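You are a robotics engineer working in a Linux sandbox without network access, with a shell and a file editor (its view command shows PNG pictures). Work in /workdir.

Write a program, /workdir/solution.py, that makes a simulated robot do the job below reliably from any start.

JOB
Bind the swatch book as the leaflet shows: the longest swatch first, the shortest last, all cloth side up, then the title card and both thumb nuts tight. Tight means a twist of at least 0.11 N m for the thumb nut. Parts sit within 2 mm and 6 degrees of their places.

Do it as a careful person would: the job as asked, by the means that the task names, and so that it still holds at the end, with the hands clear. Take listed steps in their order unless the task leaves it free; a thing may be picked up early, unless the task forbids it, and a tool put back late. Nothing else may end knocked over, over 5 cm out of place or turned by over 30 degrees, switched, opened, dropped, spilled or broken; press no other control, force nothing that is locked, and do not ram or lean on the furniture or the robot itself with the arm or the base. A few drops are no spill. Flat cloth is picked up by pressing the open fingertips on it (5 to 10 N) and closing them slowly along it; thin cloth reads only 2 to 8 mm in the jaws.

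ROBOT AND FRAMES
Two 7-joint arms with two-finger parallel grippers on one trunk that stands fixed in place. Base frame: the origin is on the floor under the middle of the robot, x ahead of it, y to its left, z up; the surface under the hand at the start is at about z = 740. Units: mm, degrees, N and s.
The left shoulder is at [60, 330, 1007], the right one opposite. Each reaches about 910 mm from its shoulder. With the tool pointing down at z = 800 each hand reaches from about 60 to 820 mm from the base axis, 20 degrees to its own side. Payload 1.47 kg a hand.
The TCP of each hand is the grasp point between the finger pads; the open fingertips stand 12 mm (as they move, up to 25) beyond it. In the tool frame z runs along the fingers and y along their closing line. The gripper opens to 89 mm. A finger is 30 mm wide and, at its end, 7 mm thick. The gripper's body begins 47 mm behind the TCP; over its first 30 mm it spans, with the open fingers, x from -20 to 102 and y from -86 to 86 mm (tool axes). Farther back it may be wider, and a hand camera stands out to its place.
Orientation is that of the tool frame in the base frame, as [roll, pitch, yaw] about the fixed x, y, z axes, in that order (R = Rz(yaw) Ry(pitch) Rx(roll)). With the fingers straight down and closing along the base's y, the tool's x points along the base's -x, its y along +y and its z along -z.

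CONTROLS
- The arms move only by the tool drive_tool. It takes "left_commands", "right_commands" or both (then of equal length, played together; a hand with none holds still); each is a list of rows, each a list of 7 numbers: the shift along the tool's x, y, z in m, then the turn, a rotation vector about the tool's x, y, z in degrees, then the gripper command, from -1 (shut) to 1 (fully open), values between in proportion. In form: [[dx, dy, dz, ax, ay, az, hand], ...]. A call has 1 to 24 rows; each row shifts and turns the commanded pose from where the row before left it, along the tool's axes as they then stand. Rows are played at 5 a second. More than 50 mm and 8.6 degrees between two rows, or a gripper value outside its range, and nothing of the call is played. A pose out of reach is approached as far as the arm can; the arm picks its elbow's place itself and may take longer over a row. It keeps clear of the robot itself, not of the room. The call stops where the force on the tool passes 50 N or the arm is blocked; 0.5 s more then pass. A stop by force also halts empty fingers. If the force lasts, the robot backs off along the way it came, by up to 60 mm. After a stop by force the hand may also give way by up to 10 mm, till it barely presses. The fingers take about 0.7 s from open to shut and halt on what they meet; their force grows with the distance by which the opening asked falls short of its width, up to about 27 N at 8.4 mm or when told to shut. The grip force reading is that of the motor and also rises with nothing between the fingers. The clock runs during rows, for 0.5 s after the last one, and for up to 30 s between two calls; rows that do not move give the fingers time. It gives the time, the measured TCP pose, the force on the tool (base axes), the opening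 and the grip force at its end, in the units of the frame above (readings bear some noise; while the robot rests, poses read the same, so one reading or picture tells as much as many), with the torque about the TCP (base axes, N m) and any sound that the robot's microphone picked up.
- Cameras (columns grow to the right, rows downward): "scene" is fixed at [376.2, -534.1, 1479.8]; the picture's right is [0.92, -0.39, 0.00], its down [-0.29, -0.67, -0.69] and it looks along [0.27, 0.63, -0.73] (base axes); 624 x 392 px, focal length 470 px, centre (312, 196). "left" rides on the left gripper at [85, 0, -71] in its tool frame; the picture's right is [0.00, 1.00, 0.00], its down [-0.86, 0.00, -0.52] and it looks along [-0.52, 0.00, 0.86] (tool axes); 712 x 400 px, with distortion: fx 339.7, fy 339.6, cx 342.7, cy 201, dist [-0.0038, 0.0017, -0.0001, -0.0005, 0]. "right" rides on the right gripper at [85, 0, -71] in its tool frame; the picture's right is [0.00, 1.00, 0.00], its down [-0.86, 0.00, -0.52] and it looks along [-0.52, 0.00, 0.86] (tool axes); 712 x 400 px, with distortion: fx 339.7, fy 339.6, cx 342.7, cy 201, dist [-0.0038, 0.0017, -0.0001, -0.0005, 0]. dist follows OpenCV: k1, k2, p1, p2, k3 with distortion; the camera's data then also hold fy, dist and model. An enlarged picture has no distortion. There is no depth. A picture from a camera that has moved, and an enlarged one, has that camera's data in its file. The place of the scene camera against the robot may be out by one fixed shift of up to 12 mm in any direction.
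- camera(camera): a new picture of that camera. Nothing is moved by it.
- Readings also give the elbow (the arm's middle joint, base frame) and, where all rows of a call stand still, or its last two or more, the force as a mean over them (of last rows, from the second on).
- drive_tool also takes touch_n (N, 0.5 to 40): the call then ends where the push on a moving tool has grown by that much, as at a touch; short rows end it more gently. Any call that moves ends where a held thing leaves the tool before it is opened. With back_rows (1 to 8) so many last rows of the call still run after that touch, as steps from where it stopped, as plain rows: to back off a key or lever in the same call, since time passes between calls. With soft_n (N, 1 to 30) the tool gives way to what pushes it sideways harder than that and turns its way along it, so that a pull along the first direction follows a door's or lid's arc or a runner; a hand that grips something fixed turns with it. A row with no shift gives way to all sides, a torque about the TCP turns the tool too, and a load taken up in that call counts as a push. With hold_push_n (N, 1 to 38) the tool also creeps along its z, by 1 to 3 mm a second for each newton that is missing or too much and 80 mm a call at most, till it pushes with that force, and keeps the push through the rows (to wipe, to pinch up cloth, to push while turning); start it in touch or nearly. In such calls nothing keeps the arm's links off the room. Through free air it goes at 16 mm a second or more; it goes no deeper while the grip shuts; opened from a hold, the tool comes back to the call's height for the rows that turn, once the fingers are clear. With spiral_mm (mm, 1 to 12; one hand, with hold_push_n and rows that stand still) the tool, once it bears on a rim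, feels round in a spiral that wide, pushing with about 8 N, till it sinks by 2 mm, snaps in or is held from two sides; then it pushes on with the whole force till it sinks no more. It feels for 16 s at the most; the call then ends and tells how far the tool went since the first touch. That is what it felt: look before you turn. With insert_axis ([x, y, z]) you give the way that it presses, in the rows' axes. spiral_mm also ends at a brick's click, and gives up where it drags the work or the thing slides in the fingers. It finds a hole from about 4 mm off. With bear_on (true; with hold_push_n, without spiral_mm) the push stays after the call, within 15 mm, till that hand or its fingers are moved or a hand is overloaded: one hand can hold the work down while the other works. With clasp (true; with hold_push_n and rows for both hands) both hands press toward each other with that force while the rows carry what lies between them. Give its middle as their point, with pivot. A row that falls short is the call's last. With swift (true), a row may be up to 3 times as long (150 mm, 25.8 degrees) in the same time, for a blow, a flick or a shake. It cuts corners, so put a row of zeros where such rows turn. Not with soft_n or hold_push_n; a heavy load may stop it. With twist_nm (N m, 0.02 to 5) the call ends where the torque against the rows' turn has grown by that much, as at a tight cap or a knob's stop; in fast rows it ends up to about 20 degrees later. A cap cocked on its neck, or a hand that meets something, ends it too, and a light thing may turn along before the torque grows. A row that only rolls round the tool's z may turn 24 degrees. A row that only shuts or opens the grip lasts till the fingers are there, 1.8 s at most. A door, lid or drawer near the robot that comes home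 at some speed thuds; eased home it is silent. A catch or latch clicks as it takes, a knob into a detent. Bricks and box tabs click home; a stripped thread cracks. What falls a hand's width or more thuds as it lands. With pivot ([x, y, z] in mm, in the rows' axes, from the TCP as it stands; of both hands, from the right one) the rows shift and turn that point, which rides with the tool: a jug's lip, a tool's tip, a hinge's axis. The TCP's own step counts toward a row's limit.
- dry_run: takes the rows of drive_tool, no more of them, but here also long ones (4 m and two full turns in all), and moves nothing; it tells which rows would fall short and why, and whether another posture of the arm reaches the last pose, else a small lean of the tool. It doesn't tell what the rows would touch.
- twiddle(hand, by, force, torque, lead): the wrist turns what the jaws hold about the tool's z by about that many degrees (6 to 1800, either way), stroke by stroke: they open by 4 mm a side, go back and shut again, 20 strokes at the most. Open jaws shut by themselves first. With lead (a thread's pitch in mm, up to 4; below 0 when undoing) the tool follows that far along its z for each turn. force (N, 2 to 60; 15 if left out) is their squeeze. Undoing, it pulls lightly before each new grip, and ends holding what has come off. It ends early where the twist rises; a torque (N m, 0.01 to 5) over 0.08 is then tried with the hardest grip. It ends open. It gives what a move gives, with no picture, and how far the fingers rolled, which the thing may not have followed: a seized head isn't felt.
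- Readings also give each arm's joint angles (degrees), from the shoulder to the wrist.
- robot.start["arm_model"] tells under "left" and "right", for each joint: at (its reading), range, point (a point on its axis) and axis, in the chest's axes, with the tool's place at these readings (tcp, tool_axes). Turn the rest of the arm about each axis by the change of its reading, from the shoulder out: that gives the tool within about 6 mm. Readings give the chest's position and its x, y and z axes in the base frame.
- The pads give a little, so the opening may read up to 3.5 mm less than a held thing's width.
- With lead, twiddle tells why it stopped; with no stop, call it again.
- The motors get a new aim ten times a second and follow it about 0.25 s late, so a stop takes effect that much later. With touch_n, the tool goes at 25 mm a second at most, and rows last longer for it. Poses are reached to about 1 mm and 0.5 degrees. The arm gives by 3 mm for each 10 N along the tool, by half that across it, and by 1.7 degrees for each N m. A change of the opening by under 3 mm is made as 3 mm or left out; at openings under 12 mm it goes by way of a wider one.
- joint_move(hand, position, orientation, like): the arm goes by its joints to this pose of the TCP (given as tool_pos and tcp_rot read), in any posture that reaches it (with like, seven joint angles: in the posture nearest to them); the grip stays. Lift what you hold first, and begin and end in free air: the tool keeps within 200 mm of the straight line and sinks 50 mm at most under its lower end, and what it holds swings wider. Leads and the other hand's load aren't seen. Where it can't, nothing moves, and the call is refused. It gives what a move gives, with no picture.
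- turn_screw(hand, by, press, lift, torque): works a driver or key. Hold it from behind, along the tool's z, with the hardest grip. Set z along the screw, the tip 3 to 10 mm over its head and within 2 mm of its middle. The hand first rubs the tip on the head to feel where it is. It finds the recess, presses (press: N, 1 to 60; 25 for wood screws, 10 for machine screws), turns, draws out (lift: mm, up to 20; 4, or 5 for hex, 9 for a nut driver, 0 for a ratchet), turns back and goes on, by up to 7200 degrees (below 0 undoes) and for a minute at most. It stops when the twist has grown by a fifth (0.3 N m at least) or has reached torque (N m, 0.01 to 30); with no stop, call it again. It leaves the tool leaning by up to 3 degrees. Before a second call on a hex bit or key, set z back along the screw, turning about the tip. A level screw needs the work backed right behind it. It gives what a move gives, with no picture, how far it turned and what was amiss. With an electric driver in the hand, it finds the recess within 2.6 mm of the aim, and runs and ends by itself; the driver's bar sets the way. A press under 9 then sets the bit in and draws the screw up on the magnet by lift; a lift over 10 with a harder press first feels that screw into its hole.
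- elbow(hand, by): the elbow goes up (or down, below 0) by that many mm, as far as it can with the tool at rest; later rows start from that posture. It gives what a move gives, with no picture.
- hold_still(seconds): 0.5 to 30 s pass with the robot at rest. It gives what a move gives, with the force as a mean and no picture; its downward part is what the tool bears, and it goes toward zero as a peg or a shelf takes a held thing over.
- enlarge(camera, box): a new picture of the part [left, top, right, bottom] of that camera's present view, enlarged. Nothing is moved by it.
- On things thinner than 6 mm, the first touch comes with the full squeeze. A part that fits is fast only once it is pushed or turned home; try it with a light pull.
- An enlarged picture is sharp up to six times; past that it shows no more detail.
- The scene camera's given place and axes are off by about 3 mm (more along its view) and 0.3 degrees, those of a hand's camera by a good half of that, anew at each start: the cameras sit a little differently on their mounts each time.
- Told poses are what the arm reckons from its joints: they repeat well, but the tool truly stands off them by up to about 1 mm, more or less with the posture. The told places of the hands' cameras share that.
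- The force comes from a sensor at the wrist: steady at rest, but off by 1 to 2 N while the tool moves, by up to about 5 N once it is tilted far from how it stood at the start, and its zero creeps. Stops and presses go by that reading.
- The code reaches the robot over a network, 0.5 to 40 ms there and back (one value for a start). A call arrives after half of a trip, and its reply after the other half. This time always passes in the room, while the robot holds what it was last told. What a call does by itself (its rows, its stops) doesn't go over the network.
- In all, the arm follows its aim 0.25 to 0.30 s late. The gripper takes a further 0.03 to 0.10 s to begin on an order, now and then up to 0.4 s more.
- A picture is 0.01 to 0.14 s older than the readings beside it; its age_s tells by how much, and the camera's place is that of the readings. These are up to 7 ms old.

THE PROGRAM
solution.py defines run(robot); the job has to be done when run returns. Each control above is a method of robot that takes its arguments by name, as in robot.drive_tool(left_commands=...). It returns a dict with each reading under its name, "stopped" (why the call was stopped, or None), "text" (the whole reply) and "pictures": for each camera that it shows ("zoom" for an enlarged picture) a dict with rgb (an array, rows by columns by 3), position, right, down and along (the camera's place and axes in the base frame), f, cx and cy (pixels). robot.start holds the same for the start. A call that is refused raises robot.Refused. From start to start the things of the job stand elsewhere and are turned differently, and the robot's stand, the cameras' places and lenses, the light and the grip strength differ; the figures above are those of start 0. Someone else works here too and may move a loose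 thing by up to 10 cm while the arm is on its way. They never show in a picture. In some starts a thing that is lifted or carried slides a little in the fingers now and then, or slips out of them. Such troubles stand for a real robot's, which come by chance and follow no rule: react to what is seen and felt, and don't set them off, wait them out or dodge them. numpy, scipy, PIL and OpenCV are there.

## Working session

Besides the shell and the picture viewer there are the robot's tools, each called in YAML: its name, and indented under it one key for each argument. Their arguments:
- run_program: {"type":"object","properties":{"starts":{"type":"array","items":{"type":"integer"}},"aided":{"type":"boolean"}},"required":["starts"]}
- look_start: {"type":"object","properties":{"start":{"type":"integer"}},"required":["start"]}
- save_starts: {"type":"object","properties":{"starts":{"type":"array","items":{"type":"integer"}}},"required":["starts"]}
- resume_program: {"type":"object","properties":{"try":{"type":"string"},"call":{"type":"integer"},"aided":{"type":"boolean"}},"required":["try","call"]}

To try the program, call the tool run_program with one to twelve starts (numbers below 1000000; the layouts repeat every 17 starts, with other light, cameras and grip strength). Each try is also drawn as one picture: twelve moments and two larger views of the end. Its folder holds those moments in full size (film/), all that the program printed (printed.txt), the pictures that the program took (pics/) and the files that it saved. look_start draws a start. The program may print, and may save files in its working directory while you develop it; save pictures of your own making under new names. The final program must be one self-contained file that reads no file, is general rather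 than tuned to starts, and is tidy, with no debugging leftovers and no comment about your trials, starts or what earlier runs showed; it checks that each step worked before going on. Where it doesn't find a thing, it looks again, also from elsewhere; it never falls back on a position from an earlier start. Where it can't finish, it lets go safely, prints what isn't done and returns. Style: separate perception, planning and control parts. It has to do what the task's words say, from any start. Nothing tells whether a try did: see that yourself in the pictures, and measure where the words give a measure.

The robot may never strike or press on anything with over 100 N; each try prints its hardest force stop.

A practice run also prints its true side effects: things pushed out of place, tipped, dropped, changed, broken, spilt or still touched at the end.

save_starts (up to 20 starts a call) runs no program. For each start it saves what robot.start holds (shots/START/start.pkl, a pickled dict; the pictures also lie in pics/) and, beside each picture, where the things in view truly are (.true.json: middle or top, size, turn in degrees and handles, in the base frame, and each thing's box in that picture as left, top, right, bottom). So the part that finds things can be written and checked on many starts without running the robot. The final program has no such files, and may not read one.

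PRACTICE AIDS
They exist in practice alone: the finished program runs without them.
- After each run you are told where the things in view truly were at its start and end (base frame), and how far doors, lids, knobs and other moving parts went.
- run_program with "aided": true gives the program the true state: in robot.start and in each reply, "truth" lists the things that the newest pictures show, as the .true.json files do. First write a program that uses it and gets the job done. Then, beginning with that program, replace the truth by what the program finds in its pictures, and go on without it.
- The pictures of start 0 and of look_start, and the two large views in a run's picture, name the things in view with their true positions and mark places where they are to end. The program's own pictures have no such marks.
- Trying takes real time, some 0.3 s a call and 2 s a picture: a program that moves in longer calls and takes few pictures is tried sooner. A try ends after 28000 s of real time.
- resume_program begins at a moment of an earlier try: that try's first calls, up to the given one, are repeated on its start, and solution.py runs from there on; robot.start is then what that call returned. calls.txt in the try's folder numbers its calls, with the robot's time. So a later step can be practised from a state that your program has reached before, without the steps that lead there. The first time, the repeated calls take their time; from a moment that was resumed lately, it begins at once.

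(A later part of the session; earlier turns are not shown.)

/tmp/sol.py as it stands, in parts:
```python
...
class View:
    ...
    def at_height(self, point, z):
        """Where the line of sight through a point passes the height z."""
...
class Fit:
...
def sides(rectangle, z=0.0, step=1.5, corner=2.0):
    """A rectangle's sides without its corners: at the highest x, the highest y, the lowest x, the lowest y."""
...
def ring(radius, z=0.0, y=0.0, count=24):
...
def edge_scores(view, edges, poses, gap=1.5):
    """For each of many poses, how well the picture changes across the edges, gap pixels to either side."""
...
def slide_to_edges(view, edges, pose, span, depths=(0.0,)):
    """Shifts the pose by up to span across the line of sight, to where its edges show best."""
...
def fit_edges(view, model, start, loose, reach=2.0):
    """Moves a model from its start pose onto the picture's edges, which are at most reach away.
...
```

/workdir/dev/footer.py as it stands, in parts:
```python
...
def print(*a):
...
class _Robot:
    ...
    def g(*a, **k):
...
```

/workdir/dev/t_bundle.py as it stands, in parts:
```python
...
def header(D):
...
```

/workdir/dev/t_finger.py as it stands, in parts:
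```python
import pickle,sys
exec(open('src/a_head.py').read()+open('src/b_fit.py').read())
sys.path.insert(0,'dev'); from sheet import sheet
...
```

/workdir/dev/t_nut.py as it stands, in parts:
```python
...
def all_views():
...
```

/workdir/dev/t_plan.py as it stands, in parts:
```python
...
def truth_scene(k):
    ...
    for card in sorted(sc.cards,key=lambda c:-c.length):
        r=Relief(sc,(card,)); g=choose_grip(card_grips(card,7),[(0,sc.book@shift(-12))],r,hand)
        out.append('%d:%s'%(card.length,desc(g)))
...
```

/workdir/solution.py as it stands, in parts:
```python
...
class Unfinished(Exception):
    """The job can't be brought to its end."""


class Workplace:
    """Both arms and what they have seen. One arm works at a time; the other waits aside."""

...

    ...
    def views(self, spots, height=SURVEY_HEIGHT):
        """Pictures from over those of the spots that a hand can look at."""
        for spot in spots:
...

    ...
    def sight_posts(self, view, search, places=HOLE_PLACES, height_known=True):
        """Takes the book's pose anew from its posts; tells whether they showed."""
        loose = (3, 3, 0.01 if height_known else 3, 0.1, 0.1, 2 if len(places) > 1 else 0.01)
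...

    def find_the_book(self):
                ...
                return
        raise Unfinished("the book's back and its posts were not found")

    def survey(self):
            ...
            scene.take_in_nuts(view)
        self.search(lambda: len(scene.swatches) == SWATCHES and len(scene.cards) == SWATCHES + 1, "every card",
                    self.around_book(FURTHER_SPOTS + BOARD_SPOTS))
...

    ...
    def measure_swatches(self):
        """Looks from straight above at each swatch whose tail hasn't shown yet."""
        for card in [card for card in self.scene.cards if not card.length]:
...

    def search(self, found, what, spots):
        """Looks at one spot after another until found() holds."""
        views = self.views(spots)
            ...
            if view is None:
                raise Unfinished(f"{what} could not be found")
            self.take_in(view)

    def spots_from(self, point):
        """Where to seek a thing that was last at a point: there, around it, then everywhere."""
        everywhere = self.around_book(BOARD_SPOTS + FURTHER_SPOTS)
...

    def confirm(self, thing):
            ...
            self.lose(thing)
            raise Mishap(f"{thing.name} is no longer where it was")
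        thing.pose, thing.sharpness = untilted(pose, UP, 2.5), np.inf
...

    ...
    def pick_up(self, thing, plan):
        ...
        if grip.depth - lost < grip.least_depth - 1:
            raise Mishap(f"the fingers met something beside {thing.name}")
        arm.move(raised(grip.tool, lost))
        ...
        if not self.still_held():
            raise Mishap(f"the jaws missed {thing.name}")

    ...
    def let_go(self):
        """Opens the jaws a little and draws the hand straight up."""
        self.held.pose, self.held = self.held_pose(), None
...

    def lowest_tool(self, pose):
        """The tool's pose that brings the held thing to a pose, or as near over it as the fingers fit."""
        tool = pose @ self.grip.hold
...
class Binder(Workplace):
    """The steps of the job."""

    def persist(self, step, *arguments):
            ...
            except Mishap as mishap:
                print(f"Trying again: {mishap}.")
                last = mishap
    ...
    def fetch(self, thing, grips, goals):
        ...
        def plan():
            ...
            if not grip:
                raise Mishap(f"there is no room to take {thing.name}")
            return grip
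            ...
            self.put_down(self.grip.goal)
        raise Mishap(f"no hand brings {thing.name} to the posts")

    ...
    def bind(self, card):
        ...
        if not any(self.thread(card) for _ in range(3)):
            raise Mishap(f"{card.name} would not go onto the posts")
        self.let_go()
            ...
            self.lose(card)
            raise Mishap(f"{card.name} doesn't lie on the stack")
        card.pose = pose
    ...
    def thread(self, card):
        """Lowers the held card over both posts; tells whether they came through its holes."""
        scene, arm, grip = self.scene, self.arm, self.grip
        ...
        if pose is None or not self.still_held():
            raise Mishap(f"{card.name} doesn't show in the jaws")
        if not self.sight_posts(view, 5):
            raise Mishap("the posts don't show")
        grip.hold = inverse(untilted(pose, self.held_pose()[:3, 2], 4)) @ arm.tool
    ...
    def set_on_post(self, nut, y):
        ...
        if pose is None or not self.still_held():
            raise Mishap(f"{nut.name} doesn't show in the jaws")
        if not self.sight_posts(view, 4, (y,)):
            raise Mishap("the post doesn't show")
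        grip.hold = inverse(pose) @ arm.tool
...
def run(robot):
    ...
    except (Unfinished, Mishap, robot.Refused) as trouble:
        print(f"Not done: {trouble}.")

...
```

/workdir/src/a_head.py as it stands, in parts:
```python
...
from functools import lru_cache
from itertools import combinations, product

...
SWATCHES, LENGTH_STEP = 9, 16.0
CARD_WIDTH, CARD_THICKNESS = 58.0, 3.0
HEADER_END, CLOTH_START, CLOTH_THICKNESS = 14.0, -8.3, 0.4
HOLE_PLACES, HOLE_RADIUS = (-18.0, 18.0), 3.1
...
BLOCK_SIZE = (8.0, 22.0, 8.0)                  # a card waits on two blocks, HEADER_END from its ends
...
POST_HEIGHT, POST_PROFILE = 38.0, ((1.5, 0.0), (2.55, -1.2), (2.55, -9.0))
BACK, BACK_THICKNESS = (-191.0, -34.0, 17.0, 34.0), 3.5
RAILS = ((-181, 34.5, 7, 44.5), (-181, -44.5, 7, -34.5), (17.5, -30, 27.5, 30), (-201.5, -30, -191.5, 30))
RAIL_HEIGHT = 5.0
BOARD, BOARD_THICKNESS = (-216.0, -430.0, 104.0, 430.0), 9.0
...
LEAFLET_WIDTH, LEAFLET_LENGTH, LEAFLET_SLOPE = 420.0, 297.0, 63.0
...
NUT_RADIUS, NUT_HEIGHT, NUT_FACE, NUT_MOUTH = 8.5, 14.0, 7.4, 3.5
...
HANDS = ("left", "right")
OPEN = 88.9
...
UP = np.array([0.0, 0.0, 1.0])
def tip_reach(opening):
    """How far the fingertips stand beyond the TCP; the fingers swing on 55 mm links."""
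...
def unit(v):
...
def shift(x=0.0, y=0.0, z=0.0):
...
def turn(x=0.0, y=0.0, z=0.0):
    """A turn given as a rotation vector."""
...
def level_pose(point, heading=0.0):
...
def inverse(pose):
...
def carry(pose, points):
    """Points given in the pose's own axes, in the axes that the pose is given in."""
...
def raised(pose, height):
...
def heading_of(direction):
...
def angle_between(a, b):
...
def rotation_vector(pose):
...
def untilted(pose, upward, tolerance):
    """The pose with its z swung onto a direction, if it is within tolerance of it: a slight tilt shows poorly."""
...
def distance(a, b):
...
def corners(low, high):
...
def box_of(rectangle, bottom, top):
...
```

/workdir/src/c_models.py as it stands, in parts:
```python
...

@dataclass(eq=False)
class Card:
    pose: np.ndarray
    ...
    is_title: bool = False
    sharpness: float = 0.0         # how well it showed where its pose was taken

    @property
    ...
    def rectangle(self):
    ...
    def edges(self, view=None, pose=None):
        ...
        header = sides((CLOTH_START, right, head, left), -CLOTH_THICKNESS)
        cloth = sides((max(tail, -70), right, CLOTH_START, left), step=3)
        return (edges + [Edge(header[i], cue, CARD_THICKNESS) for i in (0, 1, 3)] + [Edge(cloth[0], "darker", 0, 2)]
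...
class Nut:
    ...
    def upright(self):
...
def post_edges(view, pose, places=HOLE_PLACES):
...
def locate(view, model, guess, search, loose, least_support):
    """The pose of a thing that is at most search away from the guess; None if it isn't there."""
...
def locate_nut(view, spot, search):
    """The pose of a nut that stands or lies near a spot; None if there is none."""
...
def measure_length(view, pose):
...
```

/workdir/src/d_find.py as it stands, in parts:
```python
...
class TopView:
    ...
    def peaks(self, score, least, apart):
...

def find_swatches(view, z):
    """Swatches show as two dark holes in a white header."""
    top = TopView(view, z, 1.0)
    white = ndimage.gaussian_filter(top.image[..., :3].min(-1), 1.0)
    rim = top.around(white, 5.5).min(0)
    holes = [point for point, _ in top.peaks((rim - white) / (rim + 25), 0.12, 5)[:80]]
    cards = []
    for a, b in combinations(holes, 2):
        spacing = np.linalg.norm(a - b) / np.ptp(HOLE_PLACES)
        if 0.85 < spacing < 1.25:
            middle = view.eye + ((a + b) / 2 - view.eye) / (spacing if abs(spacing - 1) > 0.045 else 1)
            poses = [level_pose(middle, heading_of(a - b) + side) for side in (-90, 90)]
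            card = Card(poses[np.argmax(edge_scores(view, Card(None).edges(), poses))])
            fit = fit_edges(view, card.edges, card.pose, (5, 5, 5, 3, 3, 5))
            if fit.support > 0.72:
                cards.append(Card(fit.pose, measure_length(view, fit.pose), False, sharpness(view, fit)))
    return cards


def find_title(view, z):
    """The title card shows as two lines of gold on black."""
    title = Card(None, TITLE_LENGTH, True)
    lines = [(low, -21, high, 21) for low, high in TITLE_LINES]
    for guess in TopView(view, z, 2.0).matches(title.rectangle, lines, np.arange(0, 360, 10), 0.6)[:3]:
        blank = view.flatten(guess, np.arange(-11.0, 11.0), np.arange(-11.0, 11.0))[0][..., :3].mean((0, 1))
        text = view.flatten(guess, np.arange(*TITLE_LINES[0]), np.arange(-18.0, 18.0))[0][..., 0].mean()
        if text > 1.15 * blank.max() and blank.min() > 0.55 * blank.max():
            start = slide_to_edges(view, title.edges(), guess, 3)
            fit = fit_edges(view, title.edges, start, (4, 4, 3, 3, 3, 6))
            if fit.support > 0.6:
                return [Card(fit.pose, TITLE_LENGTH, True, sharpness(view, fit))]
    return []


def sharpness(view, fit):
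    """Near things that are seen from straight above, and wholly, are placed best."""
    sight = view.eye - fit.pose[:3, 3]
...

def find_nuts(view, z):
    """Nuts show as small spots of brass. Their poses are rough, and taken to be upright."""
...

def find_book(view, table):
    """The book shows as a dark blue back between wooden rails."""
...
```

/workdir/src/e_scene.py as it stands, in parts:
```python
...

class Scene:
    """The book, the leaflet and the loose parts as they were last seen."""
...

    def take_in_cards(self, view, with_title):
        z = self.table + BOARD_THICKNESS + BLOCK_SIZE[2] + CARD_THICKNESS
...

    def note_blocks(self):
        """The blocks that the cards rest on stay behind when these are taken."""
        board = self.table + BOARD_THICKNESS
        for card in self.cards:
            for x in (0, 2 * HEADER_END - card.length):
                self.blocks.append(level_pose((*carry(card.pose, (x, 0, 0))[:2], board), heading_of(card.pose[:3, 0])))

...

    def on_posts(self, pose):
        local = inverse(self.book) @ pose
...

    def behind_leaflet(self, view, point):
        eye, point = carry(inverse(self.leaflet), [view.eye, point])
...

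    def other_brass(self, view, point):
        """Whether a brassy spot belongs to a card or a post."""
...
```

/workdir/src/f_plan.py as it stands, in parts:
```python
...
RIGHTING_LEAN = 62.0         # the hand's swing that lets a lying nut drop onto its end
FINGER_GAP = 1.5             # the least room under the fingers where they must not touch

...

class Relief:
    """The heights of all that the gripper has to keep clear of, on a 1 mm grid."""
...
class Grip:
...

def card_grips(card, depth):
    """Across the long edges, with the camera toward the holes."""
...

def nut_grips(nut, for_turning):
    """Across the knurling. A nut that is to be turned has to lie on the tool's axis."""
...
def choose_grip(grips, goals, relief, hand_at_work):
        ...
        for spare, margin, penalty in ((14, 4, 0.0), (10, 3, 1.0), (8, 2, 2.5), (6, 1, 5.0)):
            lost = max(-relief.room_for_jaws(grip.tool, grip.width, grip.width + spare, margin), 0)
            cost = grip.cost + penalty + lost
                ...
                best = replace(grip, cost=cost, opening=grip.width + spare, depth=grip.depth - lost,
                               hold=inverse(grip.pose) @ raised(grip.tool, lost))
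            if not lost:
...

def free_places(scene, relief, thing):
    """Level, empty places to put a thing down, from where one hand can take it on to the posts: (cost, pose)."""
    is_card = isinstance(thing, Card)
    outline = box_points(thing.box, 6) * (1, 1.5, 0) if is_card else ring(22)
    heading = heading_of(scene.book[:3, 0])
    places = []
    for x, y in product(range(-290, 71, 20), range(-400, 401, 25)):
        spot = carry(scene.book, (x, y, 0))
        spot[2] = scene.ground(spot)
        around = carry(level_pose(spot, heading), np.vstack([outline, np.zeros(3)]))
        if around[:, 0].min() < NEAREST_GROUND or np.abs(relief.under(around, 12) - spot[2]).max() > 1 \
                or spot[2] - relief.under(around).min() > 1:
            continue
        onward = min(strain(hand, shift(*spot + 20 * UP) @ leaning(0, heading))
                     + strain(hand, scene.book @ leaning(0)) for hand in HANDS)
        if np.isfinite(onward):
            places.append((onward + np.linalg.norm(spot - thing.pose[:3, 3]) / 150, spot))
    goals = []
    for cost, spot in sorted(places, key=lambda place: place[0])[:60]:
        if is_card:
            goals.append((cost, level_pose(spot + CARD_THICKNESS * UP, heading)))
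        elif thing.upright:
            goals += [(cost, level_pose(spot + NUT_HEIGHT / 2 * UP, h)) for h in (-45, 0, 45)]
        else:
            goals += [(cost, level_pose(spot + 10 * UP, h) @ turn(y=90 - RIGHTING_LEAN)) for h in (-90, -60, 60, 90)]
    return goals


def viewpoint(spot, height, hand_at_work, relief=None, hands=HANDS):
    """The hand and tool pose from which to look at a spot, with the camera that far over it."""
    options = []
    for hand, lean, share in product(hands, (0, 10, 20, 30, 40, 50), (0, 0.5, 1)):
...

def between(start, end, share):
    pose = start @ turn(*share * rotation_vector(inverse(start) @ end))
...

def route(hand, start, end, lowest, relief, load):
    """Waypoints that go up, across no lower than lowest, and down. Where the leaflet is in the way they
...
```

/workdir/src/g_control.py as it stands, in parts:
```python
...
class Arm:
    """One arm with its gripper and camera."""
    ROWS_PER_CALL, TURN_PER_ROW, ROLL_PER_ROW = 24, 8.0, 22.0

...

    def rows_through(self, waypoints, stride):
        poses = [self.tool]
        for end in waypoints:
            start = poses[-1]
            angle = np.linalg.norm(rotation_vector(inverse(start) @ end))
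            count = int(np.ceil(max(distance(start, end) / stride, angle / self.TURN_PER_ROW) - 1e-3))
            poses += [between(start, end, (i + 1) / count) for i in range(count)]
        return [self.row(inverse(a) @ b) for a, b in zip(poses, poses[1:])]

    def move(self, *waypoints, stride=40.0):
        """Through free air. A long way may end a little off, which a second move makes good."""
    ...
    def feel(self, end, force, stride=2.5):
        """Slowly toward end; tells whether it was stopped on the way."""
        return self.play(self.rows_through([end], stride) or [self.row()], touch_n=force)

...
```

```bash
cd /workdir; python - <<'EOF'
import re
def sub(p,a,b,new):
    s=open(p).read(); i=s.index(a); j=s.index(b,i) if b else len(s); open(p,'w').write(s[:i]+new+s[j:])
def rep(p,a,b):
    s=open(p).read(); assert a in s,(p,a); open(p,'w').write(s.replace(a,b))

# ---- models
rep('src/c_models.py','''    sharpness: float = 0.0         # how well it showed where its pose was taken
''','''    sharpness: float = 0.0         # how well it showed where its pose was taken; 0 once it is lost
    home: np.ndarray = None        # its pose on its blocks
''')
rep('src/c_models.py','cloth = sides((max(tail, -70), right, CLOTH_START, left), step=3)','cloth = sides((max(tail, -120), right, CLOTH_START, left), step=4)')

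# ---- finding
sub('src/d_find.py','def find_swatches','def find_title','''def find_swatches(view, z):
    """Swatches show as two dark holes in a white header. Most lie level, at about the height z."""
    top = TopView(view, z, 1.0)
    white = ndimage.gaussian_filter(top.image[..., :3].min(-1), 1.0)
    rim = top.around(white, 5.0).min(0)
    holes = [point for point, _ in top.peaks((rim - white) / (rim + 25), 0.12, 5)[:80]]
    edges, cards = Card(None).edges(), []
    for a, b in combinations(holes, 2):
        if not 0.5 < np.linalg.norm(a - b) / np.ptp(HOLE_PLACES) < 1.3:
            continue
        best = Fit(None, 0.72)
        for rolls, pitches, loose in (((0,), (0,), 3), (range(-56, 57, 8), range(-30, 31, 10), 8)):
            poses = [pose for pair, roll, pitch in product(((a, b), (b, a)), rolls, pitches)
                     for pose in [pose_by_holes(view, *pair, roll) @ turn(y=pitch)] if -22 < pose[2, 3] - z < 45]
            if poses and best.support < 0.92:
                start = poses[np.argmax(edge_scores(view, edges, poses))]
                fit = fit_edges(view, lambda *_: edges, start, (5, 5, 5, loose, loose, 5))
                best = fit if fit.support > best.support + 0.05 * (best.pose is not None) else best
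        if best.pose is not None:
            cards.append(Card(best.pose, measure_length(view, best.pose), False, sharpness(view, best)))
    return cards


def pose_by_holes(view, left, right, roll):
    """The pose of a card whose holes lie on the lines of sight through two points, the left one raised by roll."""
    rays = np.array([left, right]) - view.eye
    rays /= -rays[:, 2:]
    spacing, roll = np.ptp(HOLE_PLACES), np.radians(roll)
    apart, offset = rays[0] - rays[1], -spacing * np.sin(roll) * rays.mean(0)
    depth = np.roots([apart @ apart, 2 * apart @ offset, offset @ offset - spacing ** 2]).real.max()
    across = depth * apart + offset
    middle = view.eye + depth * rays.mean(0) - spacing * np.sin(roll) * apart / 4
    return level_pose(middle, heading_of(across) - 90) @ turn(x=np.degrees(roll))


''')
rep('src/d_find.py','fit = fit_edges(view, title.edges, start, (4, 4, 3, 3, 3, 6))','fit = fit_edges(view, title.edges, start, (4, 4, 6, 6, 6, 6))')
sub('src/d_find.py','def find_nuts','def find_book','''def find_nuts(view, z, relief):
    """Nuts show as small round spots of brass. Their poses are rough, and taken to be upright."""
    top = TopView(view, z, 1.5)
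    brass = ndimage.gaussian_filter(top.image[..., 3], 2.0)
    surroundings = np.sort(top.around(brass, 17), axis=0)[8]
    nuts = []
    for point, _ in top.peaks(brass - np.maximum(surroundings, 0), 0.27, 12)[:12]:
        guess = shift(*relief.resting(view, point, NUT_HEIGHT / 2))
        start = slide_to_edges(view, Nut.edges(view, guess), guess, 6)
        fit = fit_edges(view, Nut.edges, start, (3, 3, 1, 1, 1, 1))
        if fit.support > 0.45:
            nuts.append(Nut(level_pose(view.at_height(fit.pose[:3, 3], guess[2, 3])), sharpness(view, fit)))
    return nuts


''')

# ---- scene
sub('src/e_scene.py','    def take_in_cards','    def note_blocks','''    def take_in_cards(self, view):
        z = self.table + BOARD_THICKNESS + BLOCK_SIZE[2] + CARD_THICKNESS
        title_loose = not any(card.is_title for card in self.bound)
        for seen in find_swatches(view, z) + find_title(view, z) if title_loose else ():
            if not self.behind_leaflet(view, seen.pose[:3, 3]):
                self.merge_card(seen)

    def merge_card(self, seen):
        """A card is known again by its place or, if it was moved, by its length."""
        def as_long(card):
            return card.length and seen.length and abs(card.length - seen.length) < 0.45 * LENGTH_STEP

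        if self.bound and self.on_posts(seen.pose) and all(card.sharpness for card in self.cards):
            return
        here = [card for card in self.cards if card.is_title == seen.is_title and card.sharpness
                and distance(card.pose, seen.pose) < 9 and angle_between(card.pose[:3, 0], seen.pose[:3, 0]) < 8]
        alike = [card for card in self.cards + self.bound if card.is_title == seen.is_title and as_long(card)]
        if not here and not alike:
            self.cards.append(seen)
            return
        known = (alike or here)[0]
        self.cards = [card for card in self.cards if card is known or card not in here or card.length]
        if known not in self.bound and (known not in here or seen.sharpness > known.sharpness):
            known.pose, known.sharpness = untilted(seen.pose, UP, 2.5), seen.sharpness
        known.length = known.length or seen.length

    def take_in_nuts(self, view):
        for seen in find_nuts(view, self.table + BOARD_THICKNESS + NUT_HEIGHT / 2, Relief(self, self.nuts, False)):
            spot = seen.pose[:3, 3]
            if self.behind_leaflet(view, spot) or self.on_closed_post(view, spot):
                continue
            known = [nut for nut in self.nuts if np.linalg.norm(nut.pose[:2, 3] - spot[:2]) < 2 * NUT_RADIUS - 3]
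            if not known:
                self.nuts.append(seen)
            elif seen.sharpness > known[0].sharpness:
                known[0].pose, known[0].sharpness = seen.pose, seen.sharpness

    def lose(self, thing):
        """The thing isn't where it was; what lies around it may have shifted, too."""
        self.nuts = [nut for nut in self.nuts if nut is not thing]
        for other in self.cards + self.nuts:
            other.sharpness = min(other.sharpness, FAINT)
        thing.sharpness = 0.0

''')
rep('src/e_scene.py','''        for card in self.cards:
            for x in''','''        for card in self.cards:
            card.home = level_pose((*card.pose[:2, 3], board + BLOCK_SIZE[2] + CARD_THICKNESS), heading_of(card.pose[:3, 0]))
            for x in''')
rep('src/e_scene.py',"self.blocks.append(level_pose((*carry(card.pose, (x, 0, 0))[:2], board), heading_of(card.pose[:3, 0])))","self.blocks.append(card.home @ shift(x, 0, -CARD_THICKNESS))")
sub('src/e_scene.py','    def on_posts','    def behind_leaflet','''    def on_posts(self, pose, tolerance=9.0):
        holes = [(0, y, 0) for y in HOLE_PLACES]
        return np.abs(carry(inverse(self.book) @ pose, holes) - holes)[:, :2].max() < tolerance

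''')
sub('src/e_scene.py','    def other_brass',None,'''    def on_closed_post(self, view, point):
        local = carry(inverse(self.book), view.at_height(point, self.book[2, 3]))
        return any(np.hypot(local[0], local[1] - y) < NUT_RADIUS + 2 for y in self.closed_posts)

    def solids(self, without, with_posts):
        """All that stands on the table, as (pose, box)."""
        board = -POST_HEIGHT - BACK_THICKNESS
        parts = [box_of(BOARD, board - BOARD_THICKNESS, board), box_of(BACK, board, -POST_HEIGHT)]
        parts += [box_of(rail, board, board + RAIL_HEIGHT) for rail in RAILS]
        if with_posts:
            parts += [box_of((-3, y - 3, 3, y + 3), board, 0) for y in HOLE_PLACES]
            parts += [Nut.box + (0, y, self.stack_top + NUT_HEIGHT / 2) for y in self.closed_posts]
        block = corners(np.multiply(BLOCK_SIZE, (-0.5, -0.5, -1)), np.multiply(BLOCK_SIZE, (0.5, 0.5, 0)))
        leaflet = box_of((-6, -LEAFLET_WIDTH / 2 - 6, LEAFLET_LENGTH + 6, LEAFLET_WIDTH / 2 + 6), 0, 6)
        loose = [thing for thing in self.cards + self.nuts if thing.sharpness and thing not in without]
        return ([(self.book, box) for box in parts] + [(pose, block) for pose in self.blocks]
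                + [(thing.pose, thing.box) for thing in self.bound + loose] + [(self.leaflet, leaflet)])


class Relief:
    """The heights of all that stands on the table, on a 1 mm grid."""
    LOW, SIZE = np.array([150, -850]), (1050, 1800)

    def __init__(self, scene, without=(), with_posts=True):
        slices = []
        for pose, box in scene.solids(without, with_posts):
            low, high = box.min(0), box.max(0)
            steps = (np.abs(pose[2, :2]) * (high - low)[:2]).astype(int) + 2
            xs, ys = (np.linspace(low[axis], high[axis], steps[axis]) for axis in range(2))
            slices += [carry(pose, box_of((x0, y0, x1, y1), low[2], high[2]))
                       for (x0, x1), (y0, y1) in product(pairwise(xs), pairwise(ys))]
        heights = np.full(self.SIZE, scene.table, np.float32)
        for points in sorted(slices, key=lambda points: points[:, 2].max()):
            outline = np.round(points[:, :2] - self.LOW)[:, ::-1].astype(np.int32)
            cv2.fillConvexPoly(heights, cv2.convexHull(outline), float(points[:, 2].max()))
        self.widened = {0: heights}

    def under(self, points, margin=0):
        """The greatest height within margin of each point."""
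        if margin not in self.widened:
            disc = cv2.getStructuringElement(cv2.MORPH_ELLIPSE, (2 * margin + 1,) * 2)
            self.widened[margin] = cv2.dilate(self.widened[0], disc)
        cells = np.clip(np.round(points[:, :2] - self.LOW).astype(int), 0, np.subtract(self.SIZE, 1))
        return self.widened[margin][cells[:, 0], cells[:, 1]]

    def room(self, points, margin):
        """How far the points could sink; below 0, how far they have to rise."""
        return (points[:, 2] - self.under(points, margin)).min()

    def resting(self, view, point, height):
        """The first place on the line of sight through a point that is that high over what lies under it."""
        ray = np.array([view.at_height(point, z) for z in point[2] + np.arange(45, -20, -0.5)])
        return ray[np.argmax(ray[:, 2] - height <= self.under(ray))]
''')
rep('src/e_scene.py','class Scene:','FAINT = 1e-9                 # the sharpness of a pose that any new sight replaces\n\n\nclass Scene:')
rep('src/a_head.py','from itertools import combinations, product','from itertools import combinations, pairwise, product')

# ---- planning
sub('src/f_plan.py','class Relief:','@dataclass\nclass Grip','''def room_for_jaws(relief, tool, width, opening, margin):
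    """How far jaws that grip a width at this pose, and come or go with their tips as deep, could sink."""
    opened = tool @ shift(z=tip_reach(width) - tip_reach(opening))
    return min(relief.room(carry(pose, gripper_points(round(gap))), margin)
               for pose, gap in ((tool, width), (opened, opening)))


def withdrawn(tool, way):
    """The tool drawn that far up, square to the line on which its jaws close."""
    return shift(*way * unit(UP - tool[:3, 1] * tool[2, 1])) @ tool


''')
sub('src/f_plan.py','def card_grips','def nut_grips','''def card_grips(card, depth, for_threading):
    """Across the long edges, with the camera toward the holes. For threading, the camera has to see past them.
    A card with one edge on the ground is better taken askew, by jaws more level than it lies."""
    farthest = -card.rectangle[0] - 4
    best = min(farthest - 4, 45)
    roll = np.degrees(np.arcsin(card.pose[2, 1]))
    askews = {0} if for_threading else {0, np.clip(roll / 2, -12, 12), np.clip(roll, -20, 20)}
    behinds = np.arange(14, min(farthest, 62) + 1, 4) if for_threading else np.arange(14, farthest + 1, 8)
    for lean, behind, askew in product((0, 6, 12, 18, 24, 30, 36, 42), behinds, askews):
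        edge = carry(turn(x=abs(askew)), (0, CARD_WIDTH / 2, 0))
        hold = shift(-behind) @ turn(x=-askew) @ shift(z=-depth - edge[2]) @ on_corner(lean, 2 * edge[1])
        yield Grip(card.pose, hold, 2 * edge[1], depth, 2.0 if for_threading else 0.5,
                   abs(lean - 10) / 12 + abs(behind - best) / 20)


''')
rep('src/f_plan.py','relief.room_for_jaws(grip.tool','room_for_jaws(relief, grip.tool')
rep('src/f_plan.py','hold=inverse(grip.pose) @ raised(grip.tool, lost))','hold=inverse(grip.pose) @ withdrawn(grip.tool, lost))')
sub('src/f_plan.py','def free_places','def viewpoint','''def free_places(scene, relief, thing):
    """Level, empty places to put a thing down, from where one hand can take it on to the posts: (cost, pose)."""
    def cost_of(pose):
        onward = min(strain(hand, pose @ shift(-20, 0, 20) @ leaning(0)) + strain(hand, scene.book @ leaning(0))
                     for hand in HANDS)
        return onward + distance(pose, thing.pose) / 150

    is_card = isinstance(thing, Card)
    outline = box_points(thing.box, 6) * (1, 1.3, 0) if is_card else np.vstack([ring(22), ring(10)])
    places = []
    for x, y, heading in product(range(-330, 71, 20), range(-400, 401, 25), (0, 90, -90) if is_card else (0,)):
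        pose = scene.book @ level_pose((x, y, 0), heading)
        pose[2, 3] = scene.ground(pose[:3, 3])
        around = carry(pose, outline)
        if around[:, 0].min() > NEAREST_GROUND and relief.room(around, 10) > -1 \\
                and relief.under(around).min() > pose[2, 3] - 1:
            places.append((cost_of(pose), pose))
    places = sorted((place for place in places if np.isfinite(place[0])), key=lambda place: place[0])[:60]
    if is_card:
        goals = [(cost + 3, raised(pose, CARD_THICKNESS)) for cost, pose in places]
        if relief.room(carry(thing.home, outline), 3) > -1 + CARD_THICKNESS and np.isfinite(cost_of(thing.home)):
            goals.append((cost_of(thing.home), thing.home))
        return goals
    if thing.upright:
        return [(cost, pose @ shift(z=NUT_HEIGHT / 2) @ turn(z=heading))
                for (cost, pose), heading in product(places, (-45, 0, 45))]
    return [(cost, pose @ shift(z=10) @ turn(z=heading) @ turn(y=90 - RIGHTING_LEAN))
            for (cost, pose), heading in product(places, (-90, -60, 60, 90))]


''')
sub('src/f_plan.py','def route',None,'''def route(hand, start, end, relief, load, clearance, lowest):
    """Waypoints that keep the load, given as points in the tool frame, that clear over the relief and not
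    under the height lowest. They draw back toward the robot where that spares a climb."""
    def drawn_back(way):
        limit = max(start[0, 3], end[0, 3]) - way
        turns = [start, *(shift(x=min(limit - pose[0, 3], 0)) @ pose for pose in (start, end)), end]
        rolls = [wrist_roll(hand, pose) for pose in turns[1:3]]
        if abs(rolls[0] - rolls[1]) > 120:
            middle = (turns[1][:3, 3] + turns[2][:3, 3]) / 2
            turns.insert(2, shift(*middle) @ leaning(0, bearing(hand, middle) + np.mean(rolls)))
        poses = [start]
        for a, b in pairwise(turns):
            poses += steps(a, raised(b, a[2, 3] - b[2, 3]), ROUTE_STEP)
        least = []
        for pose in poses:
            points = carry(pose, load)
            room = min(points[:, 2].min() - lowest, relief.room(points, 8) - clearance if relief else np.inf)
            least.append(pose[2, 3] - room)
        least = ndimage.maximum_filter1d(least, 3, mode="nearest")
        heights = np.minimum(np.maximum.accumulate(least), np.maximum.accumulate(least[::-1])[::-1])
        if np.isfinite(lowest):
            heights = np.maximum(heights, np.linspace(start[2, 3], end[2, 3], len(poses)))
        return [raised(pose, height - pose[2, 3]) for pose, height in zip(poses, heights)] + [end]

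    def cost(poses):
        base = min(start[2, 3], end[2, 3])
        return sum(distance(a, b) * (1 + (b[2, 3] - base) / 25) for a, b in pairwise([start] + poses))

    return min((drawn_back(way) for way in (0, 30, 60, 90, 140, 200)), key=cost)
''')
sub('src/f_plan.py','def between','def route','''def steps(start, end, stride):
    """Poses from start to end, that far apart at most and no more than one row's turn."""
    rotation, way = rotation_vector(inverse(start) @ end), end[:3, 3] - start[:3, 3]
    count = int(np.ceil(max(np.linalg.norm(way) / stride, np.linalg.norm(rotation) / TURN_STEP) - 1e-3))
    return [shift(*share * way) @ start @ turn(*share * rotation) for share in np.arange(1, count + 1) / max(count, 1)]


''')
rep('src/f_plan.py','FINGER_GAP = 1.5 ','ROUTE_STEP, TURN_STEP = 36.0, 8.0\nFINGER_GAP = 1.5 ')

# ---- control
sub('src/g_control.py','    def rows_through','    def move','''    def rows_through(self, waypoints, stride):
        poses = [self.tool]
        for end in waypoints:
            poses += steps(poses[-1], end, stride)
        return [self.row(inverse(a) @ b) for a, b in pairwise(poses)]

''')
rep('src/g_control.py','ROWS_PER_CALL, TURN_PER_ROW, ROLL_PER_ROW = 24, 8.0, 22.0','ROWS_PER_CALL, ROLL_PER_ROW = 24, 22.0')
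rep('src/g_control.py','stride=40.0','stride=45.0')
rep('src/g_control.py','''        """Slowly toward end; tells whether it was stopped on the way."""
        return self.play(self.rows_through([end], stride) or [self.row()], touch_n=force)''','''        """Slowly toward end; tells whether it was stopped on the way."""
        return self.play(self.rows_through([end], stride) + [self.row()], touch_n=force)''')
EOF
cat > src/h_job.py <<'EOF'
# ======================================================================================
# The job
# ======================================================================================

PARKING = {"left": (330, 500, 1000), "right": (330, -500, 1000)}
TABLE_SPOTS = ((620, 190), (620, -50), (620, 430), (470, 190), (470, -200))     # in the base frame
BOARD_SPOTS = ((-50, 0), (-50, 290), (80, 120), (80, -220), (-50, -290))        # in the book's frame
FURTHER_SPOTS = ((-130, -190), (-50, -520), (-250, -450), (-250, -150), (-250, 150), (-130, 190), (-50, 520),
                 (-250, 450), (80, 400), (80, -450))
SURVEY_HEIGHT, TRAVEL_HEIGHT = 310.0, 75.0     # of the camera and of the empty hand over the table
CLEARANCE = 14.0
TOUCH = 6.0
TIGHT = 0.15
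TRIES = 8


class Unfinished(Exception):
    """The job can't be brought to its end."""


class Workplace:
    """Both arms and what they have seen. One arm works at a time; the other waits aside."""

    def __init__(self, robot):
        self.scene = Scene()
        self.arms = {hand: Arm(robot, hand) for hand in HANDS}
        self.arm = None
        self.held = self.grip = None

    # ---- getting about

    def prepare(self):
        for self.arm in reversed(self.arms.values()):
            self.arm.unwind()
            self.park()

    def park(self):
        self.travel(self.arm.hand, shift(*PARKING[self.arm.hand]) @ leaning(0))

    def relief(self, *without):
        return Relief(self.scene, (self.held, *without)) if self.scene.leaflet is not None else None

    def travel(self, hand, tool):
        """An empty hand opens wide and travels high; a loaded one stays low, so that a fall is short."""
        if hand != self.arm.hand:
            self.park()
            self.arm = self.arms[hand]
        if self.held:
            load = np.vstack([gripper_points(round(self.grip.width)),
                              carry(inverse(self.grip.hold), box_points(self.held.box))])
            lowest = -np.inf
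        else:
            self.arm.opening, load, lowest = OPEN, gripper_points(round(OPEN)), self.scene.table + TRAVEL_HEIGHT
        self.arm.move(*route(hand, self.arm.tool, tool, self.relief(), load, CLEARANCE, lowest))

    # ---- looking

    def views(self, spots, height=SURVEY_HEIGHT):
        """Pictures from over those of the spots that a hand can look at."""
        for spot in spots:
            place = viewpoint(np.array([*spot[:2], self.scene.table]), height, self.arm.hand, self.relief())
            if place:
                self.travel(*place)
                yield self.arm.look()

    def around_book(self, spots):
        return [carry(self.scene.book, (*spot, 0)) for spot in spots]

    def sight_posts(self, view, search, places=HOLE_PLACES, height_known=True):
        """Takes the book's pose anew from its posts; tells whether they showed."""
        loose = (3, 3, 0.01 if height_known else 3, 0.01, 0.01, 2 if len(places) > 1 else 0.01)
        pose = locate(view, lambda *at: post_edges(*at, places), self.scene.book, search, loose, 0.5)
        if pose is not None:
            self.scene.set_book(pose)
        return pose is not None

    def find_the_book(self):
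        scene = self.scene
        for view in self.views(TABLE_SPOTS):
            pose = find_book(view, scene.table)
            if pose is None:
                continue
            scene.set_book(pose)
            tool = scene.book @ shift(-30, 0, 50) @ leaning(10)
            self.travel(min(HANDS, key=lambda hand: strain(hand, tool) + (hand != self.arm.hand)), tool)
            view = self.arm.look_closely(carry(scene.book, box_of((-20, -38, 20, 38), -10, 0)))
            if self.sight_posts(view, 9, height_known=False):
                scene.table = scene.book[2, 3] - POST_HEIGHT - BACK_THICKNESS - BOARD_THICKNESS
                return
        raise Unfinished("the book's back and its posts were not found")

    def survey(self):
        scene = self.scene
        self.find_the_book()
        views = list(self.views(self.around_book(BOARD_SPOTS)))
        scene.leaflet = find_leaflet(views, scene.book, scene.table)
        for view in views:
            scene.take_in_cards(view)
        for view in views:
            scene.take_in_nuts(view)
        self.search(lambda: len(scene.swatches) == SWATCHES and len(scene.cards) == SWATCHES + 1, "every card",
                    self.around_book(FURTHER_SPOTS + BOARD_SPOTS))
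        scene.note_blocks()

    def take_in(self, view):
        self.scene.take_in_cards(view)
        self.scene.take_in_nuts(view)

    def measure_swatches(self):
        """Looks from straight above at each swatch whose tail hasn't shown yet."""
        for card in [card for card in self.scene.cards if not card.length]:
            spots = [carry(card.pose, (x, y, 0)) for x, y in ((-60, 0), (-30, 70), (-90, -70))]
            for view in self.views(spots, 0.85 * SURVEY_HEIGHT) if card in self.scene.cards and not card.length else ():
                self.take_in(view)
                if card.length or card not in self.scene.cards:
                    break
            if not card.length:
                self.scene.cards = [other for other in self.scene.cards if other is not card]

    def search(self, found, what, spots):
        """Looks at one spot after another until found() holds."""
        views = self.views(spots)
        while True:
            self.measure_swatches()
            if found():
                return
            view = next(views, None)
            if view is None:
                raise Unfinished(f"{what} could not be found")
            self.take_in(view)

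    def spots_from(self, point):
        """Where to seek a thing that was last at a point: there, around it, then everywhere."""
        everywhere = self.around_book(BOARD_SPOTS + FURTHER_SPOTS)
        return [point, *(point + ring(110, count=4)), *sorted(everywhere, key=lambda p: np.linalg.norm(p - point))]

    def confirm(self, thing, view):
        """Takes the pose of a thing anew from close by, and notes what lies around it."""
        if isinstance(thing, Card):
            pose = locate(view, thing.edges, thing.pose, 9, (4, 4, 5, 6, 6, 4), 0.65)
        else:
            pose = locate_nut(view, thing.pose[:3, 3], 9)
        if pose is None:
            self.scene.lose(thing)
            raise Mishap(f"{thing.name} is no longer where it was")
        thing.pose, thing.sharpness = untilted(pose, UP, 1.5), np.inf
        self.take_in(view)

    # ---- taking and putting down

    def approach(self, thing, plan):
        """Brings a hand over a thing. plan() gives a grip or None; it is asked again after each look."""
        grip = plan()
        for _ in range(3):
            if grip:
                self.travel(grip.hand, raised(grip.tool, LOOK_HEIGHT))
                view = self.arm.look()
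            else:
                view = next(self.views([thing.pose[:3, 3]], 0.6 * SURVEY_HEIGHT), None)
            if view:
                self.confirm(thing, view)
            looked_from, grip = grip, plan()
            if not grip or (looked_from and grip.hand == looked_from.hand):
                break
        return grip

    def pick_up(self, thing, grip):
        """Feels down beside the thing, to the ground if the grip reaches that far, and shuts the jaws."""
        if grip.hand != self.arm.hand or np.linalg.norm(rotation_vector(inverse(grip.tool) @ self.arm.tool)) > 20:
            self.travel(grip.hand, raised(grip.tool, LOOK_HEIGHT))
        arm = self.arm
        arm.opening = grip.opening
        above = withdrawn(grip.tool, grip.depth + 3)
        arm.move(raised(above, max(arm.tool[2, 3] - above[2, 3] - 10, 0)), above)
        arm.settle(above, np.zeros(3), 1.2)
        ground = self.relief(thing).room(carry(grip.tool, gripper_points(round(grip.opening))), 0)
        stretch = tip_reach(grip.width) - tip_reach(grip.opening)
        arm.feel(withdrawn(grip.tool, -ground - 2) if ground < stretch + 0.7 else grip.tool, TOUCH)
        if arm.tool[2, 3] - grip.tool[2, 3] + stretch > grip.depth - grip.least_depth + 1.5:
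            self.scene.lose(thing)
            raise Mishap(f"the fingers met something beside {thing.name}")
        arm.set_jaws(0)
        hold = inverse(grip.pose) @ raised(grip.tool, arm.tool[2, 3] - grip.tool[2, 3])
        self.held, self.grip = thing, replace(grip, hold=hold)
        if not self.still_held():
            raise Mishap(f"the jaws missed {thing.name}")

    def still_held(self):
        return abs(self.arm.width - self.grip.width) < 4

    def held_pose(self):
        return self.arm.tool @ inverse(self.grip.hold)

    def let_go(self):
        """Opens the jaws a little and draws the hand straight up."""
        self.held.pose, self.held = self.held_pose(), None
        self.arm.set_jaws(self.grip.opening)
        self.arm.move(raised(self.arm.tool, 40))

    def lowest_tool(self, pose):
        """The tool's pose that brings the held thing to a pose, or as near over it as the fingers fit."""
        tool = pose @ self.grip.hold
        room = room_for_jaws(self.relief(), tool, self.grip.width, self.grip.opening, 2)
        return raised(tool, max(FINGER_GAP - room, 0))

    def put_down(self, pose):
        thing, tool = self.held, self.lowest_tool(pose)
        self.travel(self.arm.hand, raised(tool, 10))
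        self.arm.feel(raised(tool, -1), TOUCH / 2)
        self.let_go()
        thing.pose, thing.sharpness = pose if isinstance(thing, Card) else level_pose(pose[:3, 3]), FAINT

    def recover(self):
        """After a mishap: what the hand still holds goes back to where it was taken."""
        if self.held and self.still_held():
            self.put_down(self.grip.pose)
        elif self.held:
            self.scene.lose(self.held)
            self.held.pose, self.held = self.held_pose(), None
            self.arm.move(raised(self.arm.tool, 30))


class Binder(Workplace):
    """The steps of the job."""

    def persist(self, step, *arguments):
        for _ in range(TRIES):
            try:
                self.recover()
                return step(*arguments)
            except Mishap as mishap:
                print(f"Trying again: {mishap}.")
                last = mishap
        raise Unfinished(str(last))

    def fetch(self, thing, grips, goal):
        """Takes a thing with a grip that reaches the goal. Where no hand can, it is first set down elsewhere."""
        def plan():
            relief, hand = self.relief(thing), self.arm.hand
            return (choose_grip(grips(True), [(0, goal)], relief, hand)
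                    or choose_grip(grips(False), free_places(self.scene, relief, thing), relief, hand))

        for _ in range(3):
            grip = self.approach(thing, plan)
            if not grip:
                raise Mishap(f"there is no room to take {thing.name}")
            self.pick_up(thing, grip)
            if grip.goal is goal:
                return
            self.put_down(grip.goal)
        raise Mishap(f"no hand brings {thing.name} to the posts")

    # ---- cards

    def bind(self, card):
        scene = self.scene
        self.search(lambda: card.sharpness, card.name, self.spots_from(carry(card.pose, (-40, 0, 0))))
        if scene.on_posts(card.pose, 5):
            self.travel(*viewpoint(scene.book[:3, 3], 120, self.arm.hand, self.relief()))
        else:
            depth = min(9.0, -scene.stack_top - 4)
            self.fetch(card, lambda final: card_grips(card, depth, final), scene.book @ shift(-15))
            if not any(self.thread(card) for _ in range(3)):
                raise Mishap(f"{card.name} would not go onto the posts")
            self.let_go()
        seat = scene.book @ shift(z=scene.stack_top + CARD_THICKNESS)
        pose = self.sight_card(card, seat, 5)
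        if pose is None or not scene.on_posts(pose, 2) or abs(pose[2, 3] - seat[2, 3]) > 2:
            scene.lose(card)
            raise Mishap(f"{card.name} doesn't lie on the stack")
        card.pose = level_pose((*pose[:2, 3], seat[2, 3]), heading_of(pose[:3, 0]))
        scene.cards.remove(card)
        scene.bound.append(card)

    def sight_card(self, card, guess, search):
        view = self.arm.look_closely(carry(guess, box_of((-35, -38, 20, 38), 0, 0)))
        return locate(view, card.edges, guess, search, (3, 3, 3, 2, 4, 2), 0.5)

    def thread(self, card):
        """Lowers the held card over both posts; tells whether they came through its holes."""
        scene, arm, grip = self.scene, self.arm, self.grip
        self.travel(arm.hand, scene.book @ shift(-28, 0, 12) @ grip.hold)
        view = arm.look_closely(carry(scene.book, box_of((-70, -36, 10, 36), -6, 12)))
        pose = locate(view, card.edges, self.held_pose(), 8, (3, 1, 5, 3, 5, 1), 0.5)
        if pose is None or not self.still_held():
            raise Mishap(f"{card.name} doesn't show in the jaws")
        if not self.sight_posts(view, 5):
            raise Mishap("the posts don't show")
        grip.hold = inverse(untilted(pose, self.held_pose()[:3, 2], 1.5)) @ arm.tool
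        over_tips = scene.book @ shift(z=CARD_THICKNESS + 4) @ grip.hold
        arm.move(raised(over_tips, 5))
        arm.settle(over_tips, inverse(grip.hold)[:3, 3], 0.6)
        arm.feel(self.lowest_tool(scene.book @ shift(z=scene.stack_top + CARD_THICKNESS)), 2 * TOUCH)
        if not self.still_held():
            raise Mishap(f"{card.name} slipped out of the jaws")
        pose = self.sight_card(card, self.held_pose(), 5)
        return pose is not None and scene.on_posts(pose, 2.5) and pose[2, 3] < scene.book[2, 3] + 0.5

    # ---- nuts

    def close(self, y):
        scene = self.scene
        post = carry(scene.book, (0, y, 0))
        self.search(lambda: scene.nuts, Nut.name, self.spots_from(post))
        nut = min(scene.nuts, key=lambda nut: np.linalg.norm(nut.pose[:3, 3] - post))
        self.fetch(nut, lambda final: nut_grips(nut, final) if nut.upright or not final else (),
                   scene.book @ shift(0, y, NUT_HEIGHT / 2))
        self.set_on_post(nut, y)

    def set_on_post(self, nut, y):
        scene, arm, grip = self.scene, self.arm, self.grip
        self.travel(arm.hand, scene.book @ shift(-24, y, NUT_HEIGHT / 2 + 6) @ grip.hold)
        view = arm.look_closely(carry(scene.book, box_of((-34, y - 14, 6, y + 14), -6, 20)))
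        pose = locate(view, Nut.edges, self.held_pose(), 4, (2, 0.3, 0.7, 0.5, 3, 0.1), 0.3)
        if pose is None or not self.still_held():
            raise Mishap(f"{nut.name} doesn't show in the jaws")
        if not self.sight_posts(view, 4, (y,)):
            raise Mishap("the post doesn't show")
        grip.hold = inverse(pose) @ arm.tool
        on_tip = scene.book @ shift(0, y, NUT_HEIGHT / 2) @ grip.hold
        arm.settle(raised(on_tip, 4), inverse(grip.hold)[:3, 3], 0.6)
        raise Unfinished("so far")

    def work(self):
        self.prepare()
        self.survey()
        for card in sorted(self.scene.cards, key=lambda card: -card.length):
            self.persist(self.bind, card)
        for y in HOLE_PLACES:
            self.persist(self.close, y)
        self.park()


def run(robot):
    binder = Binder(robot)
    try:
        binder.work()
    except (Unfinished, Mishap, robot.Refused) as trouble:
        print(f"Not done: {trouble}.")
EOF
sed -i 's/card_grips(card,7)/card_grips(card,min(9,-sc.stack_top-4),True)/; s/sc.nuts.append(Nut(level_pose(t\[.centre.\])@(turn(y=90) if t\[.tilt.\]>45 else np.eye(4))))/sc.nuts.append(Nut(level_pose(t["centre"])@(turn(y=90) if t["tilt"]>45 else np.eye(4)),1))/' dev/t_plan.py
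cat > /tmp/t.py <<'EOF'
import sys,time; sys.path.insert(0,'/workdir/dev')
from lib import *; from t_nut import *
bad=0;n=0;T=0;E=[]
for name,k,v in all_views():
    sc=truth_scene(k); t=time.time(); cs=find_swatches(v,760); T+=time.time()-t
    for c in cs:
        tr=min(sc.cards,key=lambda x:distance(x.pose,c.pose)); d=distance(tr.pose,c.pose); tilt=angle_between(c.pose[:3,2],UP); n+=1; E.append((d,tilt))
        if (d>5 or tilt>4 or (c.length and abs(c.length-tr.length)>4)) and not sc.behind_leaflet(v,c.pose[:3,3]): print(name,c.pose[:3,3],'d%.1f tilt%.1f'%(d,tilt),c.length,tr.length)
    for nut in find_nuts(v,756,Relief(sc,sc.nuts,False)):
        d=min(distance(x.pose,nut.pose) for x in sc.nuts)
        if d>4 and not sc.behind_leaflet(v,nut.pose[:3,3]): print('   nut',name,nut.pose[:3,3],round(d,1))
print(n,T,np.percentile(E,[50,90],axis=0))
sc=truth_scene(0); c=sc.cards[1]; r=Relief(sc,(c,)); g=choose_grip(card_grips(c,9,True),[(0,sc.book)],r,'left')
load=np.vstack([gripper_points(58),carry(inverse(g.hold),box_points(c.box))]); t=time.time()
print(np.array([(p@inverse(g.hold))[:3,3] for p in route('left',g.tool,sc.book@shift(-28,0,12)@g.hold,r,load,14,-np.inf)]),time.time()-t)
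t=time.time(); print(len(free_places(sc,r,c)),time.time()-t)
EOF
python /tmp/t.py
```

```text
011_start0#69 [714.54 135.3  763.85] d110.1 tilt0.9 177.3 166.0
011_start0#71 [ 657.27 -161.95  753.23] d9.4 tilt1.3 None 102.0
011_start0#71 [714.68 135.58 760.67] d109.8 tilt0.3 None 166.0
011_start0#73 [667.94 518.9  755.71] d6.0 tilt2.1 116.3 118.0
011_start0#73 [715.11 135.41 769.71] d110.4 tilt15.8 None 166.0
011_start0#73 [714.98 138.53 768.1 ] d107.1 tilt3.3 None 166.0
011_start0#84 [689.24 122.02 760.32] d98.5 tilt0.3 180.3 134.0
011_start0#84 [714.53 134.84 758.21] d110.5 tilt0.3 50.3 166.0
011_start0#86 [689.05 121.14 759.73] d97.6 tilt1.0 None 134.0
012_start0#10 [718.96 -62.25 764.49] d5.3 tilt2.0 None 198.0
012_start0#80 [715.44 135.26 759.48] d110.1 tilt0.5 None 166.0
012_start0#89 [695.94 178.58 751.12] d68.5 tilt0.8 167.3 166.0
012_start0#89 [715.67 134.95 760.96] d110.5 tilt0.2 181.3 166.0
008_1#4 [667.3  427.22 754.53] d6.3 tilt1.3 None 182.0
   nut 008_1#4 [715.01 -55.97 756.  ] 4.2
008_1#19 [671.19 -68.14 766.96] d7.9 tilt1.9 None 198.0
008_1#20 [631.33  23.95 765.55] d6.0 tilt0.7 None 134.0
   nut 008_1#21 [666.38 165.   761.  ] 230.5
008_2#0 [557.67 331.19 754.  ] d7.8 tilt0.9 87.3 86.0
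008_2#1 [554.96 330.54 753.22] d7.9 tilt0.6 None 86.0
   nut 008_2#2 [890.4  253.03 801.  ] 587.2
008_2#4 [619.73 516.58 754.97] d5.4 tilt1.1 118.3 118.0
   nut 008_2#4 [671.04 106.03 759.5 ] 395.0
   nut 008_2#21 [667.48 162.75 761.  ] 451.8
008_7#4 [669.37 569.78 753.23] d8.4 tilt0.5 119.3 118.0
   nut 008_7#18 [479.8   15.77 747.  ] 4.3
008_7#19 [719.2  -13.92 754.96] d5.2 tilt0.8 None 198.0
008_7#19 [ 689.46 -196.58  755.32] d5.0 tilt1.9 None 150.0
008_7#20 [ 689.62 -200.73  753.64] d8.7 tilt0.8 None 150.0
   nut 008_7#20 [713.11 210.55 759.5 ] 301.3
008_7#21 [ 658.54 -107.88  755.49] d5.0 tilt1.6 103.3 102.0
008_11#0 [554.76 381.41 755.23] d5.7 tilt1.9 87.3 86.0
008_11#1 [659.91 291.05 755.18] d6.4 tilt0.7 167.3 166.0
008_11#2 [660.17 290.34 754.22] d7.6 tilt0.5 None 166.0
008_11#3 [620.71 560.14 760.84] d5.0 tilt0.5 None 118.0
008_11#18 [ 607.48 -102.18  756.13] d5.4 tilt0.8 None 102.0
008_11#19 [ 637.82 -193.26  755.33] d5.1 tilt1.8 None 150.0
   nut 008_11#20 [666.62 211.62 761.  ] 361.7
   nut 008_11#21 [668.27 210.59 761.  ] 360.3
271 24.27400279045105 [[1.89 0.63]
 [5.03 1.35]]
[[718.99 424.66 774.  ]
 [688.99 424.66 777.33]
 [688.66 392.36 777.33]
 [688.33 360.07 777.33]
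 [687.99 327.77 783.  ]
 [687.66 295.48 783.  ]
 [687.33 263.18 783.  ]
 [687.   230.89 783.  ]
 [686.67 198.59 783.  ]
 [686.33 166.3  783.  ]
 [686.   134.   777.  ]
 [686.   134.   802.5 ]] 0.04357099533081055
61 0.2149810791015625
```

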